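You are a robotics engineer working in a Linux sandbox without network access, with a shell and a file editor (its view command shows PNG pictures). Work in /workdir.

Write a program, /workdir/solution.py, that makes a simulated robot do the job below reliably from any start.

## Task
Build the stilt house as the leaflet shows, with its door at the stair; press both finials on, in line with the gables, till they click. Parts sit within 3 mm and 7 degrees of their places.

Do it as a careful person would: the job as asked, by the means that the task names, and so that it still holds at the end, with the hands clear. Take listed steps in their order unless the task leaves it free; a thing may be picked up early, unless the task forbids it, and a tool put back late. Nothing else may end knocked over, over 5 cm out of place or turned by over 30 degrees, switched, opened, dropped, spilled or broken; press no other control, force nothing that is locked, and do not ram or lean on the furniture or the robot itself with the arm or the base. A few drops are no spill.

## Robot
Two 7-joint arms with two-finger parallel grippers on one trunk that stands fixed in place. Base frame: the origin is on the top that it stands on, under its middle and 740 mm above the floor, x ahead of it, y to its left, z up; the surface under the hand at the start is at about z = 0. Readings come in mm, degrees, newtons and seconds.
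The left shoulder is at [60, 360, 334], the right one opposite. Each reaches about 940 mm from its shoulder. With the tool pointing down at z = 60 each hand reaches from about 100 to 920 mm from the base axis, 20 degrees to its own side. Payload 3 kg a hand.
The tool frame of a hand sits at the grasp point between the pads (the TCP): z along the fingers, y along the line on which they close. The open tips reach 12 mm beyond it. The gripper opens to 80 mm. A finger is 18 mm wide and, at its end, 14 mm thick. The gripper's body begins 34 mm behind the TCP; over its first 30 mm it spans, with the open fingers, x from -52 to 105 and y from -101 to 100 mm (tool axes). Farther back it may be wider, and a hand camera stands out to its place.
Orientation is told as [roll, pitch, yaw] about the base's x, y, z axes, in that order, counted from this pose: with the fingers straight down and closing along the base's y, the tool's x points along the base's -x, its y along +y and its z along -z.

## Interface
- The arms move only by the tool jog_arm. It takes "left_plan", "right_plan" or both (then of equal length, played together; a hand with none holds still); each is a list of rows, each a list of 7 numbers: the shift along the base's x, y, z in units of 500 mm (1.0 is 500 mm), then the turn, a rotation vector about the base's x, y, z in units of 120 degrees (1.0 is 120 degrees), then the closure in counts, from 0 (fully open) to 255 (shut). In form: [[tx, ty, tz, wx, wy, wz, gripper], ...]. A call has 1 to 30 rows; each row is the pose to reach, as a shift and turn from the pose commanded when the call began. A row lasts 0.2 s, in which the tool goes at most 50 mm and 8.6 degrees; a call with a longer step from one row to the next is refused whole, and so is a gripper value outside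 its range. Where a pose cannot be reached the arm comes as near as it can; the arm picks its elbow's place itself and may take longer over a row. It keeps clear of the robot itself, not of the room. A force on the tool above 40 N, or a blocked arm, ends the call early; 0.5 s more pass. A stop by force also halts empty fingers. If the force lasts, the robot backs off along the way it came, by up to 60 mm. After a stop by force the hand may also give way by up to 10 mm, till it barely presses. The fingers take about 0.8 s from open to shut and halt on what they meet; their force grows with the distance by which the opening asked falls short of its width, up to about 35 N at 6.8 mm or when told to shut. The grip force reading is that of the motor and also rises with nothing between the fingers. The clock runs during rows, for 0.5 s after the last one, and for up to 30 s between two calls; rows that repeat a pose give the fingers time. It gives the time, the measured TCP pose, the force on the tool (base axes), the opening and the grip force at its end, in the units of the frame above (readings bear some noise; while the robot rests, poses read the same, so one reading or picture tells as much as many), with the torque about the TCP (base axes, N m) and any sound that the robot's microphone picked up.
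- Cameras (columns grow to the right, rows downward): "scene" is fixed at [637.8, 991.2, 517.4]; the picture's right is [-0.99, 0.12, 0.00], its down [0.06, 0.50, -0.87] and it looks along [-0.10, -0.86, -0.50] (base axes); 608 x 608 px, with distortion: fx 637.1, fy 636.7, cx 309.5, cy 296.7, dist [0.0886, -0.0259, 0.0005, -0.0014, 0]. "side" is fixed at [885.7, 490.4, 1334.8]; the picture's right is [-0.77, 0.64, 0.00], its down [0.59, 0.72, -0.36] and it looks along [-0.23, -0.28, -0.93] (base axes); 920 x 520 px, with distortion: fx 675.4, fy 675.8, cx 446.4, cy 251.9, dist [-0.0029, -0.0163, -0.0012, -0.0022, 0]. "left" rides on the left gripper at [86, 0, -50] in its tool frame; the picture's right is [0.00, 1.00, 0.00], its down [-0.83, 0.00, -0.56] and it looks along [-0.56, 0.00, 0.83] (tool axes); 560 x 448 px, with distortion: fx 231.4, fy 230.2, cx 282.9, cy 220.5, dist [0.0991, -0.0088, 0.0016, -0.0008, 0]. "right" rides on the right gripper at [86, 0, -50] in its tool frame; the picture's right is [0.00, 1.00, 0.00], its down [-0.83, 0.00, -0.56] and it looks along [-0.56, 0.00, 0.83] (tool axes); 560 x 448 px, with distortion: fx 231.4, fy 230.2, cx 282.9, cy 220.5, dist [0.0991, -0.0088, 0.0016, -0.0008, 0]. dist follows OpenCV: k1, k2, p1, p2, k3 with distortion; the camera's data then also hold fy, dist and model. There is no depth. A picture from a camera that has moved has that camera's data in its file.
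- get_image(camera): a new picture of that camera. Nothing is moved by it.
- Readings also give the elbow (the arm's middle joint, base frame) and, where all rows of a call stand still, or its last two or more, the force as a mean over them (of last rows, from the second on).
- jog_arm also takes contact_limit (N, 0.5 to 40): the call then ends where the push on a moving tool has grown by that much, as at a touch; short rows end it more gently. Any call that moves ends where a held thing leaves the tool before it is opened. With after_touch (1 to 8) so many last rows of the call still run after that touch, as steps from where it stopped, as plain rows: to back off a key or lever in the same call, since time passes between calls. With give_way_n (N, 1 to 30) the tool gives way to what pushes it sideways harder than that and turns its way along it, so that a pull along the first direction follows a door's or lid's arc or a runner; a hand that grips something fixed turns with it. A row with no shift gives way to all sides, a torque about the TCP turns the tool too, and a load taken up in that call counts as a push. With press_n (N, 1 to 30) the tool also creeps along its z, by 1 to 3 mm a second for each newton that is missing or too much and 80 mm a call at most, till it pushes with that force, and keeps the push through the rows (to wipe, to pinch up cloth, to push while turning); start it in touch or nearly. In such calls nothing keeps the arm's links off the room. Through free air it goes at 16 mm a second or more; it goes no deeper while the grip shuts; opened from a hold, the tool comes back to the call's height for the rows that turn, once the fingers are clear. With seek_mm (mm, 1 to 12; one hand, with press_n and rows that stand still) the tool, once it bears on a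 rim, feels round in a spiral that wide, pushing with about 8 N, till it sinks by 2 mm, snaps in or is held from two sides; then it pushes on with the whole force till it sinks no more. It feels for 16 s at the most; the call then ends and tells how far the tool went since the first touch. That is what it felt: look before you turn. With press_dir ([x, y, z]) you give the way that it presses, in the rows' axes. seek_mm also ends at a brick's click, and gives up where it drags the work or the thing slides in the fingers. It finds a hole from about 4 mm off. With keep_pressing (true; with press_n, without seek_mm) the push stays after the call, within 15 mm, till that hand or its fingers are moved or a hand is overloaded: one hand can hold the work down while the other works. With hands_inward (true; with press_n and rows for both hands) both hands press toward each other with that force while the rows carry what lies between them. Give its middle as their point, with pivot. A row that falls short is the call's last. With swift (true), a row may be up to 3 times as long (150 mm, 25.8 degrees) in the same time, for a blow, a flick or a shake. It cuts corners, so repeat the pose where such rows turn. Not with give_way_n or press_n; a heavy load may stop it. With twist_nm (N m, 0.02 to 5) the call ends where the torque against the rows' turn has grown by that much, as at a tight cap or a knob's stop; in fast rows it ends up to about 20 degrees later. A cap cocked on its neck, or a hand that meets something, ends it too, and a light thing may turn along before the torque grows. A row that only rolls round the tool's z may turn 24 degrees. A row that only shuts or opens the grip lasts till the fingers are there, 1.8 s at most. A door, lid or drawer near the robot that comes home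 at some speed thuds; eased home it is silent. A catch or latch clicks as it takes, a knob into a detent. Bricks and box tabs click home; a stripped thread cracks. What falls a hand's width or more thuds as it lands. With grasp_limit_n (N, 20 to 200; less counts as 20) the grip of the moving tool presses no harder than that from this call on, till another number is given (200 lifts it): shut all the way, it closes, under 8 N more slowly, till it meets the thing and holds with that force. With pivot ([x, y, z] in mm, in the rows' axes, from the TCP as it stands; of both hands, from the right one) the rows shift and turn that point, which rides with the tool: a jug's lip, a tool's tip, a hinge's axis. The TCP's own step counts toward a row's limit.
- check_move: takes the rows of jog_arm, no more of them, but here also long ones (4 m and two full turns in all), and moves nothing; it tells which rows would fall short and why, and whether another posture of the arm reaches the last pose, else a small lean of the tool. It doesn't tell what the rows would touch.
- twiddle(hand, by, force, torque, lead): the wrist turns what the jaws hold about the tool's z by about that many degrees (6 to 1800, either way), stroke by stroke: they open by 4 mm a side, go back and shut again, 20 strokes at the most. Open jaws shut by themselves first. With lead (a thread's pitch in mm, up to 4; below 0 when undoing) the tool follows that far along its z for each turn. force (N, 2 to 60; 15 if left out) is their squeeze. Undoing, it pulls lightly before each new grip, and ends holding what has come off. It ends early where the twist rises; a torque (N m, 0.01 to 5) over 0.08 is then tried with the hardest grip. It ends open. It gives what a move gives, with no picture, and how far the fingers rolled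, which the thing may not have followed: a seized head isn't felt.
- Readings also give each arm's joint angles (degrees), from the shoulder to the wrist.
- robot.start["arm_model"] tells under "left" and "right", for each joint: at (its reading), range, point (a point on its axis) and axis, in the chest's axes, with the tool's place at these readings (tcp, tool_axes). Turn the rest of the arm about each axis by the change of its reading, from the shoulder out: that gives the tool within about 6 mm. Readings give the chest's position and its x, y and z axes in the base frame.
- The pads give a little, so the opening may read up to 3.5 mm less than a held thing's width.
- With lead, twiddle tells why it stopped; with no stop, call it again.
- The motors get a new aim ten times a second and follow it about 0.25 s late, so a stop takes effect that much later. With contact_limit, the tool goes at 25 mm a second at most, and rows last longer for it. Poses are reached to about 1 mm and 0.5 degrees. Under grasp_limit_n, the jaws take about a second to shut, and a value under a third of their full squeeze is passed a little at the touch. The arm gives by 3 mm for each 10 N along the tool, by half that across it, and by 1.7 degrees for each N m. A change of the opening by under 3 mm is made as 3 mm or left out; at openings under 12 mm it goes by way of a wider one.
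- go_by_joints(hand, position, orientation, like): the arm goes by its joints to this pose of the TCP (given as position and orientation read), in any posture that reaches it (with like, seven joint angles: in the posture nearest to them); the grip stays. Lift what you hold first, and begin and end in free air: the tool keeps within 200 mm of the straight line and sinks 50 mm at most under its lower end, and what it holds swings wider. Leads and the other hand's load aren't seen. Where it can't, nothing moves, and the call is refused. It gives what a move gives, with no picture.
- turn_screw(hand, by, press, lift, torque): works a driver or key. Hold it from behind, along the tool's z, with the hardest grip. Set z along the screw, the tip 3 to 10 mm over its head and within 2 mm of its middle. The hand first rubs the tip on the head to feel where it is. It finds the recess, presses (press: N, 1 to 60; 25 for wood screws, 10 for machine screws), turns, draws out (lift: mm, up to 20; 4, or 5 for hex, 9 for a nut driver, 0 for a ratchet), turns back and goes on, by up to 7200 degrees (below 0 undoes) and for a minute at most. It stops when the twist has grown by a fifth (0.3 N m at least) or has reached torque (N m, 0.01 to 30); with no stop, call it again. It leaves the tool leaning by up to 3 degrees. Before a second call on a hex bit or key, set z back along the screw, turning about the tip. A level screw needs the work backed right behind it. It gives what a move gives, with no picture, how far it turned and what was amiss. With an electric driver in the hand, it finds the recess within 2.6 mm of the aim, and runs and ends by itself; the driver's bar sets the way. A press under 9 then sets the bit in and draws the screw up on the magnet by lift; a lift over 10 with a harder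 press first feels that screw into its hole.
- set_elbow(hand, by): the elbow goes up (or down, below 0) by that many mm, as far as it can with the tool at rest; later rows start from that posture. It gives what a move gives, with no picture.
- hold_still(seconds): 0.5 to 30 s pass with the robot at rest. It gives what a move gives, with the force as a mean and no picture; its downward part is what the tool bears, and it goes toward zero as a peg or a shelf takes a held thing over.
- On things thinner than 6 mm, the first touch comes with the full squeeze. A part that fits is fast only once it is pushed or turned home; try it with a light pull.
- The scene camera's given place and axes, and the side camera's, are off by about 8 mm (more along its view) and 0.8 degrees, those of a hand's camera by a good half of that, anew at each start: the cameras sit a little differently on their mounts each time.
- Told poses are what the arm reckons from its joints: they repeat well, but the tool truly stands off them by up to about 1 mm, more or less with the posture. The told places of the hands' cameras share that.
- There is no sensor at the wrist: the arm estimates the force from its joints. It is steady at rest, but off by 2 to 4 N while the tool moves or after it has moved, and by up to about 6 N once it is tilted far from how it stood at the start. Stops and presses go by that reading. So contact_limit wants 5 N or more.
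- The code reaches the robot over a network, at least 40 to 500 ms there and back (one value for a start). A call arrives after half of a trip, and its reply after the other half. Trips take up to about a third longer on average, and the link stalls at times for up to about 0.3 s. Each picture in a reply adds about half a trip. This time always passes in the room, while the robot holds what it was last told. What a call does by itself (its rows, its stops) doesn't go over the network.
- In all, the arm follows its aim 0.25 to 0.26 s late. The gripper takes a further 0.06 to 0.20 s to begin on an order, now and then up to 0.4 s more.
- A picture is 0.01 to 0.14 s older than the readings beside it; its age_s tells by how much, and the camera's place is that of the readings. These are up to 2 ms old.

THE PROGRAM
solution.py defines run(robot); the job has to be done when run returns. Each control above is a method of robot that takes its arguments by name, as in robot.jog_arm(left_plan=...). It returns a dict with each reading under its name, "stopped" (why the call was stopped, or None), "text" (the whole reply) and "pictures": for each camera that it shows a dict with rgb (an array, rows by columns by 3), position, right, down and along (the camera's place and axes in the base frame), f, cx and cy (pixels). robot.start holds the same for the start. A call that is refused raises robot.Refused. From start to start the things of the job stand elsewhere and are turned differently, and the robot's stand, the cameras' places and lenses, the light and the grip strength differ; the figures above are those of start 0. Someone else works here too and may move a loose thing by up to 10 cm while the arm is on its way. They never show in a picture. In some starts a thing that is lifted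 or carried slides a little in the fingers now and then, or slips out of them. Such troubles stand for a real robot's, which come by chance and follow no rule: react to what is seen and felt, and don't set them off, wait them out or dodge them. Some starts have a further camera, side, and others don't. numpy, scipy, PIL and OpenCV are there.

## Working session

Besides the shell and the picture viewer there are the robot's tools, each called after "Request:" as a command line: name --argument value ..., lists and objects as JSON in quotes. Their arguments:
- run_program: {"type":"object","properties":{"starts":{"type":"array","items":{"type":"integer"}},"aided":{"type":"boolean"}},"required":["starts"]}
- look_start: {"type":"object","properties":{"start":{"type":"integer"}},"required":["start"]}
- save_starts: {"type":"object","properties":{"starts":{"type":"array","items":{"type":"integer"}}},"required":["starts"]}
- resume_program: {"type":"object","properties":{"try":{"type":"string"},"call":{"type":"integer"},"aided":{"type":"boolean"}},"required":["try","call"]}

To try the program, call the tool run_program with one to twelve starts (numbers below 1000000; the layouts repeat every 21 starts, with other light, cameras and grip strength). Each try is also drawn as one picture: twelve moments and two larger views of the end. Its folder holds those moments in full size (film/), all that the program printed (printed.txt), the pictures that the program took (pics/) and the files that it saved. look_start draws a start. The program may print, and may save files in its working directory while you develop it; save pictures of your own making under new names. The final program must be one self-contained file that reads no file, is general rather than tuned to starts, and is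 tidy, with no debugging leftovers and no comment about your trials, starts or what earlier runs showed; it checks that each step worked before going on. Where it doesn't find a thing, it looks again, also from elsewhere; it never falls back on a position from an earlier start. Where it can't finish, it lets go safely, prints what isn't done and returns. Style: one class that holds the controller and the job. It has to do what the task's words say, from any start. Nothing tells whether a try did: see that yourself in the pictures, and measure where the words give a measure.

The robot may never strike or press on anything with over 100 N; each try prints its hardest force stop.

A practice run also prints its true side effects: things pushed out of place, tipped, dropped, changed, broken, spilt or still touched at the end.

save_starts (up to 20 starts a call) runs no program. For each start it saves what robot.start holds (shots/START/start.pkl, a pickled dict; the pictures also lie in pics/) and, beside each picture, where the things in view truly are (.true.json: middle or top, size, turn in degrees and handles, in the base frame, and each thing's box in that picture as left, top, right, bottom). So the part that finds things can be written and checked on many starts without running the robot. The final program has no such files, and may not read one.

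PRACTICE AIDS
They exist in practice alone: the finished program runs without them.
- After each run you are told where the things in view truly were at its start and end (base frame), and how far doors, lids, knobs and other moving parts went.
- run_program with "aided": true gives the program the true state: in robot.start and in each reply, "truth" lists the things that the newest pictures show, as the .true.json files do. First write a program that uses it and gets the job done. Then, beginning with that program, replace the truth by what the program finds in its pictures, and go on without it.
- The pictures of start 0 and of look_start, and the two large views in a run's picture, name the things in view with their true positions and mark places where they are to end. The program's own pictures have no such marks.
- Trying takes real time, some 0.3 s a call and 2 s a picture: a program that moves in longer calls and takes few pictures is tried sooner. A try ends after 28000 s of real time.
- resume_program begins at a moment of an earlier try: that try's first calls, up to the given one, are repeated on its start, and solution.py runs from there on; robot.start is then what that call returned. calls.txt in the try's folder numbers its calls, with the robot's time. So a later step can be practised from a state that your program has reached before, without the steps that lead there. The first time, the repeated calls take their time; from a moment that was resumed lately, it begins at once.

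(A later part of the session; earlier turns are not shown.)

```bash
cd /workdir; cat runs/012_start0/printed.txt | head -5; tail -30 runs/012_start0/calls.txt | tr '\n' ';'; cd dev; python - <<'E'
from rp import *
run,R,SN=records('012')
ims=[];L=[]
for n,(name,kw,rep) in enumerate(R):
    if name=='get_image': ims.append(list(decode(rep)['pictures'].values())[0]['rgb']); L.append(f'{n} {kw["camera"]}')
    elif n: print(n,name,rep['left_position'],rep['left_orientation'],rep['left_gripper_width'],rep['right_position'],rep['right_orientation'],rep.get('stopped'))
mosaic(ims[:6]+ims[-2:],'/workdir/v/a.png',cols=4,labels=L[:6]+L[-2:],scale=0.8)
E
```

```text
0.05121468112530705 [ 0.5 -0.3 -0.9] [ 0.6  0.5 -0.7] [53.7 17.8 81.6] [ 0.6  0.6 -0.9]
0.0 [-1.   1.9 25. ]
1 [ 0.7  0.1 -0.1] [ 0.1  2.9 25.2] 0.0 ["left joints allow a turn about the tool's z of: [160.0, -120.0]"] []
2 [ 1.2  0.1 -0.2] [-0.4  2.5 26.6] 0.0 ["left joints allow a turn about the tool's z of: [160.0, -120.0]"] []
3 [ 1.   0.2 -0.2] [-0.1  2.5 28.6] 0.0 ["left joints allow a turn about the tool's z of: [160.0, -120.0]"] []
322 582.0 s jog_arm;323 583.3 s jog_arm;324 584.4 s jog_arm;325 586.1 s hold_still;326 586.5 s get_image;327 587.2 s get_image;328 591.5 s jog_arm;329 592.7 s jog_arm;330 596.4 s jog_arm;331 596.8 s get_image;332 597.5 s get_image;333 600.3 s jog_arm;334 601.8 s jog_arm;335 603.1 s jog_arm;336 603.6 s get_image;337 605.1 s jog_arm;338 605.6 s get_image;339 607.2 s jog_arm;340 607.6 s get_image;341 609.2 s jog_arm;342 609.6 s get_image;343 611.2 s jog_arm;344 611.6 s get_image;345 613.2 s jog_arm;346 613.7 s get_image;347 615.0 s jog_arm;348 618.4 s jog_arm;349 620.2 s jog_arm;350 620.6 s get_image;351 621.2 s get_image;1 hold_still [480.4, 438.7, 329.7] [0.0, 0.3, -0.3] 31.8 [478.1,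 -441.8, 320.3] [0.4, -0.2, -0.1] None
4 jog_arm [480.3, 438.8, 329.7] [0.0, 0.3, -0.3] 31.8 [560.0, -64.8, 344.1] [0.0, -27.7, 69.9] None
5 jog_arm [480.3, 438.8, 329.7] [0.0, 0.3, -0.3] 31.8 [560.0, -64.7, 344.2] [0.0, -27.7, 69.9] None
6 jog_arm [617.2, 93.5, 253.9] [0.2, 0.0, -71.3] 31.8 [560.1, -64.6, 344.1] [0.0, -27.7, 69.9] None
9 jog_arm [620.7, 90.9, 215.1] [-0.5, -0.4, -71.7] 32.2 [559.9, -64.7, 344.5] [0.0, -27.7, 69.9] None
10 jog_arm [620.6, 91.0, 215.1] [0.0, -0.3, -71.7] 0.0 [559.9, -64.7, 344.4] [0.0, -27.7, 69.9] None
11 jog_arm [621.3, 91.1, 215.0] [0.1, -0.3, -71.7] 0.0 [559.9, -64.7, 344.4] [0.0, -27.7, 69.9] None
13 jog_arm [621.8, 91.1, 214.9] [0.1, -0.3, -71.7] 0.0 [559.9, -64.7, 344.5] [0.0, -27.7, 69.9] None
15 jog_arm [621.6, 91.2, 214.9] [0.1, -0.4, -71.7] 0.0 [559.9, -64.8, 344.5] [0.0, -27.7, 69.9] None
17 jog_arm [621.6, 91.2, 214.9] [0.2, -0.4, -71.7] 0.0 [559.9, -64.8, 344.5] [0.0, -27.7, 69.9] None
19 jog_arm [622.2, 91.3, 214.7] [0.2, -0.4, -71.7] 0.0 [559.9, -64.8, 344.5] [0.0, -27.7, 69.9] None
21 jog_arm [622.8, 91.6, 214.7] [0.3, -0.4, -71.7] 0.0 [559.9, -64.8, 344.6] [0.0, -27.7, 69.9] None
23 jog_arm [622.9, 91.6, 214.7] [0.3, -0.4, -71.7] 0.0 [559.8, -64.8, 344.5] [0.0, -27.7, 69.9] None
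24 jog_arm [624.2, 91.1, 214.9] [-0.2, -0.2, -71.7] 31.8 [560.0, -64.7, 344.1] [0.0, -27.7, 69.9] None
25 jog_arm [611.0, 91.4, 235.1] [0.0, 0.2, -71.6] 31.8 [560.1, -64.7, 344.1] [0.0, -27.7, 69.9] None
```

View /workdir/v/a.png

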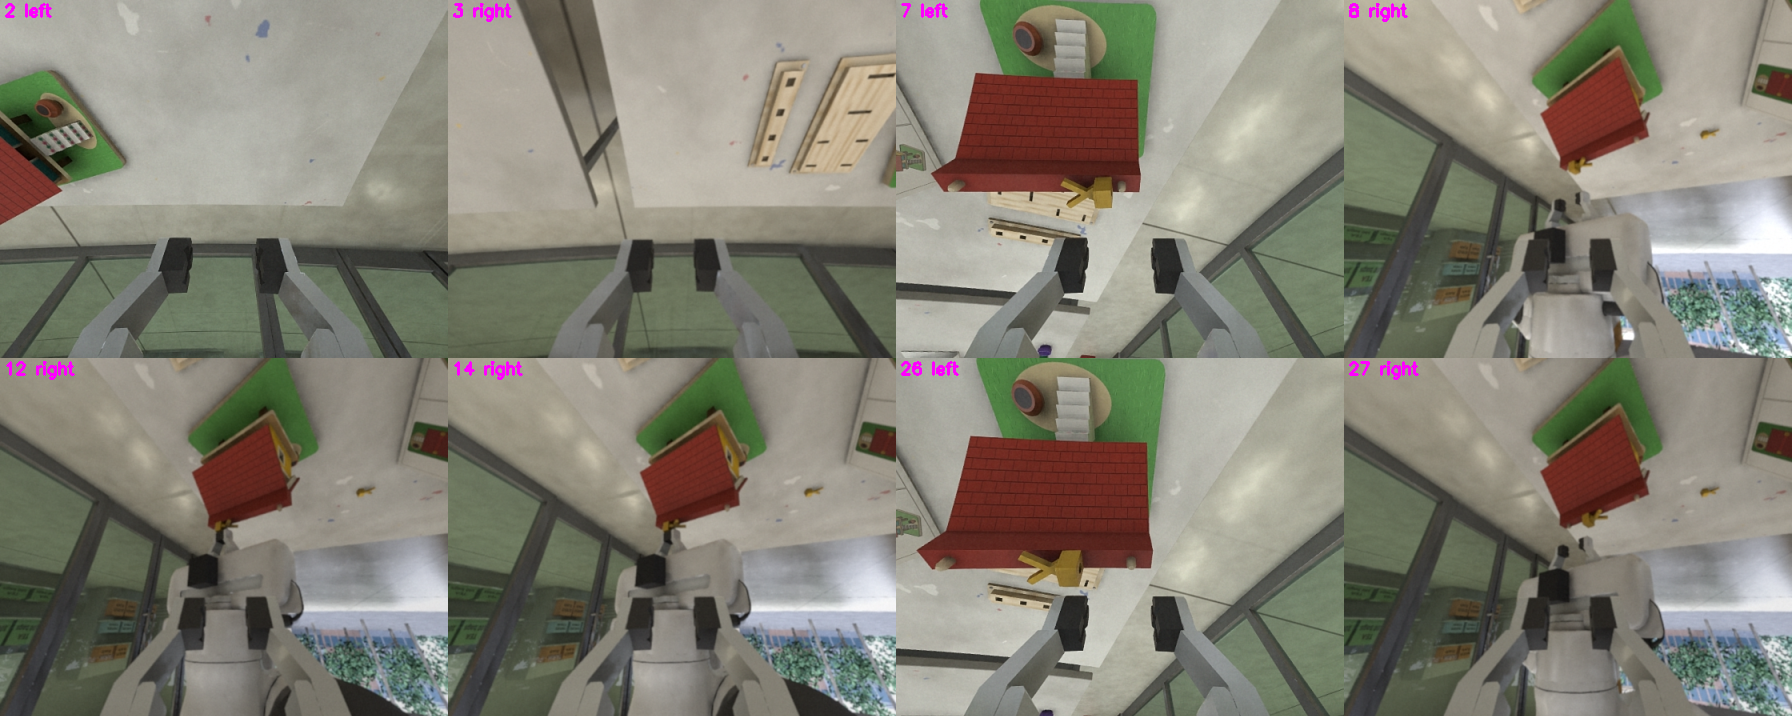

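```bash
cd /workdir; ls runs/012_start0/film runs/011_start0/film; ls runs/012_start0/pics | tail -30 | tr '\n' ' '; sed -n 305,324p runs/012_start0/calls.txt | tr '\n' ';'; echo; sed -n 305,324p runs/011_start0/calls.txt | tr '\n' ';'
```

```text
runs/011_start0/film:
00_0s.png
01_27s.png
02_69s.png
03_94s.png
04_124s.png
05_155s.png
06_197s.png
07_249s.png
08_312s.png
09_390s.png
10_484s.png
11_584s.png

runs/012_start0/film:
00_374s.png
01_395s.png
02_416s.png
03_438s.png
04_461s.png
05_485s.png
06_485s.png
07_512s.png
08_544s.png
09_572s.png
10_603s.png
11_622s.png
372_left.json 372_left.png 373_right.json 373_right.png 377_left.json 377_left.png 378_right.json 378_right.png 383_right.json 383_right.png 385_right.json 385_right.png 387_right.json 387_right.png 389_right.json 389_right.png 391_right.json 391_right.png 393_right.json 393_right.png 397_left.json 397_left.png 398_right.json 398_right.png 305 553.7 s jog_arm;306 555.1 s jog_arm;307 556.9 s jog_arm;308 558.0 s jog_arm;309 561.8 s jog_arm;310 562.2 s get_image;311 562.9 s get_image;312 565.2 s jog_arm;313 565.7 s get_image;314 566.4 s get_image;315 568.4 s jog_arm;316 570.9 s jog_arm;317 572.4 s jog_arm;318 574.0 s jog_arm;319 575.4 s jog_arm;320 575.9 s get_image;321 576.5 s get_image;322 582.0 s jog_arm;323 583.3 s jog_arm;324 584.4 s jog_arm;
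305 552.8 s jog_arm;306 554.2 s jog_arm;307 556.0 s jog_arm;308 557.1 s jog_arm;309 560.6 s jog_arm;310 561.1 s get_image;311 561.8 s get_image;312 564.1 s jog_arm;313 564.6 s get_image;314 565.2 s get_image;315 567.2 s jog_arm;316 569.6 s jog_arm;317 571.4 s jog_arm;318 573.0 s jog_arm;319 574.4 s jog_arm;320 574.8 s get_image;321 575.4 s get_image;322 580.9 s jog_arm;323 582.2 s jog_arm;324 583.4 s jog_arm;
```

```bash
cd /workdir; ls runs/012_start0/pics | grep png | tr '\n' ' '; python - <<'E'
import sys; sys.path.insert(0,'dev')
from mos import *
fs=sorted(glob.glob('runs/012_start0/pics/3[3-7]*_left.png'))
mosaic([cv2.imread(f)[100:400,130:430,::-1] for f in fs[-10:]],'v/a.png',cols=5,labels=[f[-12:] for f in fs[-10:]],scale=1.2)
E
```

```text
372_left.png 373_right.png 377_left.png 378_right.png 383_right.png 385_right.png 387_right.png 389_right.png 391_right.png 393_right.png 397_left.png 398_right.png 
```

View /workdir/v/a.png

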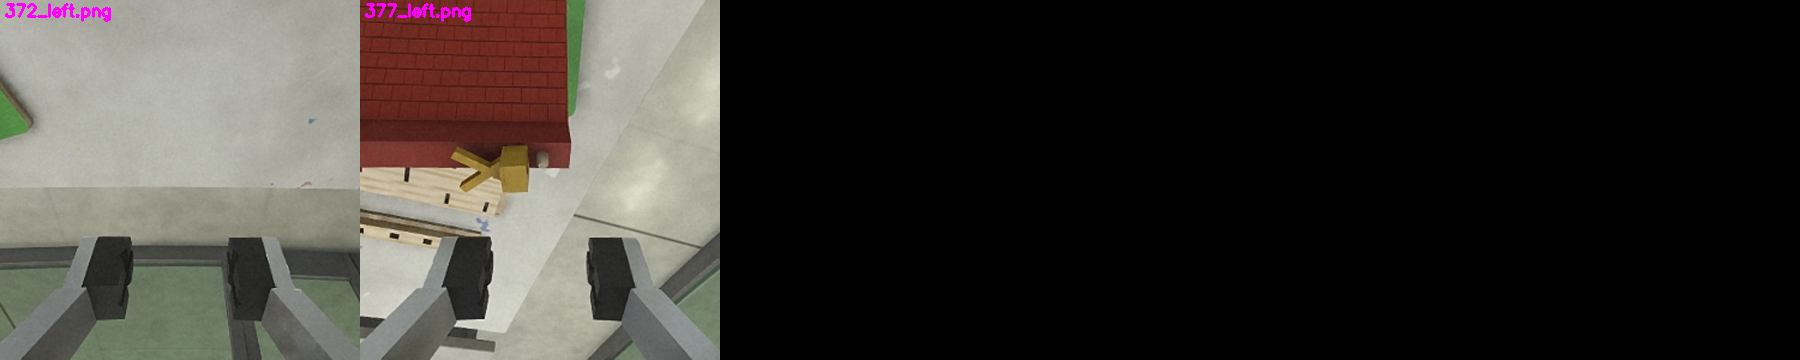

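```bash
cd /workdir; cat >> src/p6_search.py <<'E'

    def search_about(self, thing, views, pivot, spread, slack):
        """Moves a thing to where the views show it best, and tells its merit there.

        It is sought within a spread about a pivot's pose, and then fitted within the slack.
        """
        start, best = thing.pose, (-1, None)
        poses = self.scattered(np.repeat(pivot[None], 900, axis=0), spread) @ inv(pivot) @ start
        others = self.without(self.things, [thing])
        found = self.narrow_down(thing.shape, poses, views, others, spread * 0.3)
        for bonus, pose in zip((1.1, 1, 1, 1), (start, *found)):
            thing.pose = pose
            self.fit([self.changed(view, play=0) for view in views], [([thing], slack)])
            best = max(best, (bonus * self.merit(thing, views), thing.pose), key=lambda each: each[0])
        thing.pose = best[1]
        return best[0]
E
cat > /tmp/b.py <<'E'
import sys; sys.path.insert(0,'/workdir/dev')
from rp import *
run,R,SN=records('011'); ims=[]; L=[]
for sn in SN:
    if sn[1]=='pre measure_load':
        b,V,T=snap(R,sn); t=T[0]; arm=V[0].arm; p=t.pose; t0=time.time()
        m0=b.merit(t,V)
        m=b.search_about(t,V,arm.tool,b.spread((4,0.3,5),(0.5,7,0.5),arm.tool),b.spread((1.5,0.5,1.5),(0.7,2,0.7),arm.tool))
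        s,r=b.difference(p,t.pose)
        print(sn[2]['call'],t.kind,'%.2f %.2f'%(m0,m),s@arm.tool[:3,:3],r@arm.tool[:3,:3],'%.1fs'%(time.time()-t0))
        if t.kind in('finial','jar'): ims.append(draw(b,V[0],T,crop=T,pad=25))
    if sn[1]=='confirm' and sn[2]['call']>95:
        b,V,T=snap(R,sn); ims.append(draw(b,V[0],T,crop=T,pad=25))
mosaic(ims,'/workdir/v/a.png',cols=5)
E
python /tmp/b.py
```

```text
16 gable 0.37 0.83 [-0.15  0.41 -0.82] [ 0.32 -0.08  0.43] 0.5s
19 gable 0.56 0.82 [ 1.02 -0.4  -0.19] [ 0.16 -0.05  0.04] 0.4s
39 jar 0.33 0.46 [-0.56  0.11 -0.13] [ 0.44 -0.77 -0.18] 0.4s
42 jar 0.23 0.39 [ 0.29  0.26 -0.43] [-0.11  0.19  0.06] 0.4s
61 stair 0.24 0.43 [ 1.2  -0.13  0.09] [0.15 0.21 0.17] 0.4s
64 stair 0.10 0.25 [ 3.86 -1.55  5.25] [0.77 5.76 1.16] 0.4s
83 roof 0.34 0.54 [-0.06  1.18  0.63] [-0.71  0.02 -0.69] 0.4s
86 roof 0.49 0.80 [-0.33  0.25  0.07] [ 0.32 -0.06  0.05] 0.4s
105 finial 0.16 0.76 [ 0.59 -0.43  2.76] [ 0.01  0.45 -0.23] 0.4s
108 finial 0.18 0.77 [ 0.54 -1.58  1.45] [-0.15  0.49 -0.07] 0.4s
```

View /workdir/v/a.png

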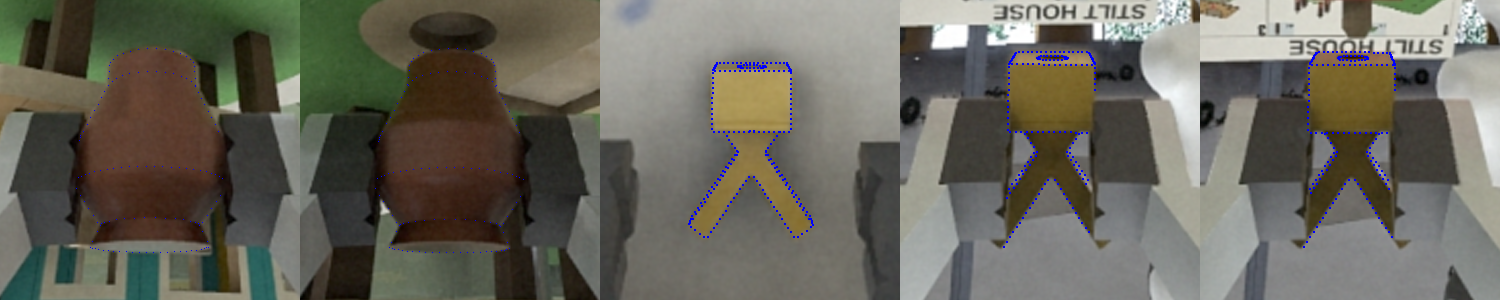

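```bash
cd /workdir; cat /tmp/t5.py; python /tmp/tab.py 0 21 | cut -c1-260
```

```text
import sys; sys.path.insert(0,'/workdir/dev')
from off import *
import json
def layout(s):
    th={}
    for f in sum([glob.glob(f'/workdir/shots/{k}/pics/*.true.json') for k in (s+21,s)],[]):
        for t in json.load(open(f))['things']:
            key=[k for k in th if k[0]==t['name'] and norm(np.subtract(k[1],t['centre']))<10]
            th[key[0] if key else (t['name'],tuple(t['centre']))]=t
    b=B(NS(start=pickle.load(open(f'/workdir/shots/{s}/start.pkl','rb')))); b.things=[true_thing(b,t) for t in th.values()]
    for h,a in b.arms.items(): b.make_view(a,b.robot.start['pictures'][h])
    for t in list(b.things):
        if t.kind=='stilt': b.things.append(b.make_thing('stilt rack',t.pose))
        elif t.kind in('gable','door wall','window wall'): b.things.append(b.make_thing('wall rack',t.pose))
    if not any(t.kind=='leaflet' for t in b.things): print('no leaflet')
    return b
if __name__=='__main__':
  for s in map(int,sys.argv[1:]):
    b=layout(s); bd=[t for t in b.things if t.kind=='board'][0]; L,R=b.arms['left'],b.arms['right']; out=[]; t0=time.time()
    steps=[('stilt',(x,y,6),0) for y in(44,2) for x in(-44,44)]+[('floor',(0,23,66),0),('window wall',(0,58.5,74),0),('door wall',(0,-12.5,74),0),('gable',(-59.5,23,74),90),('gable',(59.5,23,74),90),('jar',(47,-62,14),0),('stair',(0,-53.5,14),0),('roof',(0,23,106.3),0),('finial',(-57,23,191),0),('finial',(57,23,191),0)]
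    for kind,p,yaw in steps:
        t=[t for t in b.things if t.kind==kind and t.seat is None][0]; G=bd.pose@b.pose(p,(0,0,yaw))
        goals=[G@w for w in t.shape.twins] if kind!='finial' else [G@b.spun(a) for a in range(0,360,30)]
        pl=b.plan_move(t,goals,[R,L] if t.pose[1,3]<0 else [L,R])
        if pl is None: out.append(f'{kind} NONE@{b.middle(t)[:2].round()}')
        else:
            a,c=pl.pick.low,pl.place.low
            if kind!='stilt': out.append(f"{kind[:4]} {pl.arm.name[0]} c{pl.grasp.cost:.0f} {b.lean(a.tool,(0,0,-1)):.0f}/{b.lean(c.tool,(0,0,-1)):.0f} g{b.hand_gap(a.tool,a.opening,b.standing(t)):.0f}/{b.hand_gap(c.tool,c.opening,b.standing(t)):.0f}")
        t.pose=G; t.seat=1
    print(s,f'{time.time()-t0:.0f}s','; '.join(out),flush=True)
0 ['scene', 'right', 'left', 'side'] [637.8 991.2 517.4] 637.1 231.4 (448, 560, 3) [540.3, 191.0, 331.5] [624.9, -244.1, 283.2]
    finial 316,353,8 y172; finial 426,436,8 y-115; door 613,-110,37 y90; gable 448,-110,58 y90; gable 503,-110,58 y90; board 557,97,9 y-162; floor 618,347,18 y59; roof 447,314,45 y90; leaflet 224,53,133 y102; jar 622,570,17 y-62; stilt 448,-245,42 y90; stilt 4
1 ['scene', 'right', 'left', 'side'] [964.7 900.8 519.5] 563.2 231.4 (448, 560, 3) [655.0, 241.0, 295.8] [632.7, -250.2, 347.3]
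    finial 324,461,8 y-37; finial 638,508,8 y103; door 613,-110,37 y90; gable 448,-110,58 y90; gable 503,-110,58 y90; board 519,75,9 y-91; floor 644,275,18 y-1; roof 464,355,45 y79; jar 324,386,17 y-50; stilt 448,-245,42 y90; stilt 496,-245,42 y90; stilt 544,-
2 ['scene', 'right', 'left', 'side'] [1111.6 -540.2  453.5] 637.5 231.4 (448, 560, 3) [636.6, 228.9, 326.1] [554.4, -205.0, 279.6]
    finial 659,414,8 y-72; finial 683,262,8 y32; door 613,-110,37 y90; gable 448,-110,58 y90; gable 503,-110,58 y90; board 596,83,9 y-177; floor 454,576,18 y-166; roof 488,315,45 y-12; jar 328,324,17 y-153; stilt 448,-245,42 y90; stilt 496,-245,42 y90; stilt 5
3 ['scene', 'right', 'left', 'side'] [ 813.3 -660.1  333.5] 570.8 231.4 (448, 560, 3) [615.6, 328.1, 295.4] [594.2, -192.1, 273.8]
    finial 366,497,8 y-11; finial 382,195,8 y-4; door 613,-60,37 y90; gable 448,-60,58 y90; gable 503,-60,58 y90; board 603,128,9 y84; floor 551,334,18 y-14; roof 630,564,45 y-63; jar 481,495,17 y-77; stilt 448,-195,42 y90; stilt 496,-195,42 y90; stilt 544,-19
4 ['scene', 'right', 'left', 'side'] [ 678.4 1369.6  544.2] 820.5 231.4 (448, 560, 3) [475.4, 279.4, 328.3] [479.2, -192.5, 314.5]
    finial 513,588,8 y-95; finial 701,388,8 y153; door 613,-110,37 y90; gable 448,-110,58 y90; gable 503,-110,58 y90; board 577,110,9 y-11; floor 611,331,18 y85; roof 410,343,45 y175; leaflet 216,4,133 y105; jar 709,332,17 y-131; stilt 448,-245,42 y90; stilt 4
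5 ['scene', 'right', 'left', 'side'] [804.9 894.  514.5] 641.8 231.4 (448, 560, 3) [535.0, 203.8, 324.5] [591.4, -238.3, 333.4]
    finial 325,384,8 y99; finial 631,493,8 y-87; door 613,-110,37 y90; gable 448,-110,58 y90; gable 503,-110,58 y90; board 531,60,9 y90; floor 653,346,18 y79; roof 455,342,45 y-44; leaflet 198,64,133 y100; jar 711,218,17 y-113; stilt 448,-245,42 y90; stilt 496
6 ['scene', 'right', 'left', 'side'] [1612.9 1377.7  625.5] 820.5 231.4 (448, 560, 3) [543.8, 263.6, 310.6] [624.6, -258.5, 332.5]
    finial 422,17,8 y-169; finial 611,390,8 y-107; door 613,-110,37 y90; gable 448,-110,58 y90; gable 503,-110,58 y90; board 586,79,9 y-169; floor 684,516,18 y-82; roof 464,290,45 y-177; jar 514,418,17 y89; stilt 448,-245,42 y90; stilt 496,-245,42 y90; stilt 5
7 ['scene', 'right', 'left', 'side'] [1369.6 -671.1  678.1] 820.5 231.4 (448, 560, 3) [588.5, 294.2, 326.8] [578.6, -283.1, 259.1]
    finial 511,567,8 y-172; finial 526,475,8 y-149; door 613,-110,37 y90; gable 448,-110,58 y90; gable 503,-110,58 y90; board 494,94,9 y63; floor 645,379,18 y-86; roof 489,322,45 y92; jar 667,185,17 y-29; stilt 448,-245,42 y90; stilt 496,-245,42 y90; stilt 544
8 ['scene', 'right', 'left', 'side'] [1099.1  861.3  412.3] 510.9 231.4 (448, 560, 3) [521.8, 267.7, 303.8] [598.5, -263.0, 344.2]
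    finial 279,351,8 y109; finial 657,489,8 y13; door 613,-110,37 y90; gable 448,-110,58 y90; gable 503,-110,58 y90; board 581,100,9 y-127; floor 317,461,18 y9; roof 445,323,45 y-176; leaflet 200,84,133 y91; jar 377,144,17 y-135; stilt 448,-245,42 y90; stilt 4
9 ['scene', 'right', 'left', 'side'] [1089.   795.4  389.9] 515.0 231.4 (448, 560, 3) [512.4, 235.6, 257.9] [550.7, -242.1, 331.9]
    finial 519,399,8 y92; finial 558,496,8 y-91; door 613,-110,37 y90; gable 448,-110,58 y90; gable 503,-110,58 y90; board 598,88,9 y96; floor 610,314,18 y100; roof 401,414,45 y176; leaflet 220,77,133 y77; jar 432,256,17 y-46; stilt 448,-245,42 y90; stilt 496,
10 ['scene', 'right', 'left', 'side'] [1136.8 1586.2  805.7] 820.5 231.4 (448, 560, 3) [629.0, 256.3, 350.0] [581.2, -285.2, 248.1]
    finial 250,318,8 y12; finial 339,406,8 y176; door 563,-110,37 y90; gable 398,-110,58 y90; gable 453,-110,58 y90; board 504,81,9 y-6; floor 618,364,18 y-66; roof 436,314,45 y90; jar 304,561,17 y26; stilt 398,-245,42 y90; stilt 446,-245,42 y90; stilt 494,-24
11 ['scene', 'right', 'left', 'side'] [1085.3  799.8  515.3] 525.6 231.4 (448, 560, 3) [523.6, 197.5, 260.0] [552.8, -277.8, 318.3]
    finial 498,558,8 y85; finial 613,546,8 y166; door 613,-110,37 y90; gable 448,-110,58 y90; gable 503,-110,58 y90; board 476,80,9 y4; floor 665,295,18 y105; roof 464,323,45 y118; leaflet 260,173,133 y91; jar 527,483,17 y164; stilt 448,-245,42 y90; stilt 496,
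12 ['scene', 'right', 'left', 'side'] [ 812.2 -638.5  466.8] 635.8 231.4 (448, 560, 3) [560.9, 230.5, 324.7] [607.3, -251.7, 326.5]
    finial 260,480,8 y-63; finial 329,377,8 y-157; door 613,-110,37 y90; gable 448,-110,58 y90; gable 503,-110,58 y90; board 561,109,9 y-83; floor 649,366,18 y-20; roof 464,315,45 y89; jar 547,532,17 y-144; stilt 448,-245,42 y90; stilt 496,-245,42 y90; stilt 5
13 ['scene', 'right', 'left', 'side'] [910.3 909.1 494.3] 620.3 231.4 (448, 560, 3) [490.9, 215.2, 318.0] [567.6, -218.7, 304.1]
    finial 249,334,8 y151; finial 447,477,8 y53; door 613,-110,37 y90; gable 448,-110,58 y90; gable 503,-110,58 y90; board 511,95,9 y88; floor 664,320,18 y142; roof 472,334,45 y-133; leaflet 237,69,133 y91; jar 392,469,17 y106; stilt 448,-245,42 y90; stilt 496
14 ['scene', 'right', 'left', 'side'] [ 1194.1 -1003.9   369.9] 820.5 231.4 (448, 560, 3) [634.6, 203.9, 249.4] [535.1, -278.3, 316.7]
    finial 302,376,8 y39; finial 486,137,8 y171; door 613,-110,37 y90; gable 448,-110,58 y90; gable 503,-110,58 y90; board 633,83,9 y3; floor 630,421,18 y31; roof 460,315,45 y87; leaflet 231,73,133 y100; jar 632,225,17 y-90; stilt 448,-245,42 y90; stilt 496,-2
15 ['scene', 'right', 'left', 'side'] [ 701.2 1031.9  426. ] 592.6 231.4 (448, 560, 3) [570.6, 260.5, 246.7] [640.9, -270.9, 241.6]
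    finial 234,442,8 y-28; finial 411,478,8 y3; door 613,-110,37 y90; gable 448,-110,58 y90; gable 503,-110,58 y90; board 551,65,9 y5; floor 656,509,18 y-84; roof 574,317,45 y87; leaflet 246,-2,133 y86; jar 283,291,17 y-135; stilt 448,-245,42 y90; stilt 496,-2
16 ['scene', 'right', 'left', 'side'] [1001.3  890.6  402.8] 563.6 231.4 (448, 560, 3) [544.2, 225.4, 265.9] [559.8, -240.1, 241.8]
    finial 305,371,8 y-137; finial 632,265,8 y71; door 613,-110,37 y90; gable 448,-110,58 y90; gable 503,-110,58 y90; board 523,101,9 y-170; floor 646,444,18 y126; roof 461,349,45 y89; leaflet 274,113,133 y89; jar 452,537,17 y-107; stilt 448,-245,42 y90; stilt
17 ['scene', 'right', 'left', 'side'] [ 951.  -621.9  403.5] 583.1 231.4 (448, 560, 3) [605.6, 302.5, 334.7] [581.2, -228.3, 348.8]
    finial 429,118,8 y-87; finial 588,428,8 y48; door 613,-110,37 y90; gable 448,-110,58 y90; gable 503,-110,58 y90; board 620,81,9 y165; floor 616,313,18 y-168; roof 433,312,45 y-61; jar 527,510,17 y175; stilt 448,-245,42 y90; stilt 496,-245,42 y90; stilt 544
18 ['scene', 'right', 'left', 'side'] [ 828.5 -633.8  492.9] 737.3 231.4 (448, 560, 3) [502.4, 249.7, 259.0] [554.6, -149.1, 271.0]
    finial 260,453,8 y-148; finial 337,382,8 y-103; door 613,-110,37 y90; gable 448,-110,58 y90; gable 503,-110,58 y90; board 486,65,9 y3; floor 541,288,18 y-34; roof 624,500,45 y-65; leaflet 265,39,133 y91; jar 407,294,17 y41; stilt 448,-245,42 y90; stilt 496
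19 ['scene', 'right', 'left', 'side'] [ 911.8 -576.9  339.4] 679.0 231.4 (448, 560, 3) [576.2, 326.6, 245.8] [532.8, -171.6, 279.6]
    finial 222,344,8 y18; finial 499,507,8 y-16; door 513,-60,37 y90; gable 348,-60,58 y90; gable 403,-60,58 y90; board 452,136,9 y11; floor 513,345,18 y96; roof 369,382,45 y-102; leaflet 207,48,133 y92; jar 167,576,17 y-120; stilt 348,-195,42 y90; stilt 396,-
20 ['scene', 'right', 'left', 'side'] [ 794.1 -664.4  478.5] 729.5 231.4 (448, 560, 3) [548.5, 242.4, 266.7] [526.0, -267.2, 335.3]
    finial 519,512,8 y58; finial 633,435,8 y-29; door 613,-110,37 y90; gable 448,-110,58 y90; gable 503,-110,58 y90; board 557,94,9 y80; floor 646,300,18 y27; roof 469,336,45 y86; leaflet 242,156,133 y86; jar 367,478,17 y-84; stilt 448,-245,42 y90; stilt 496,-
```

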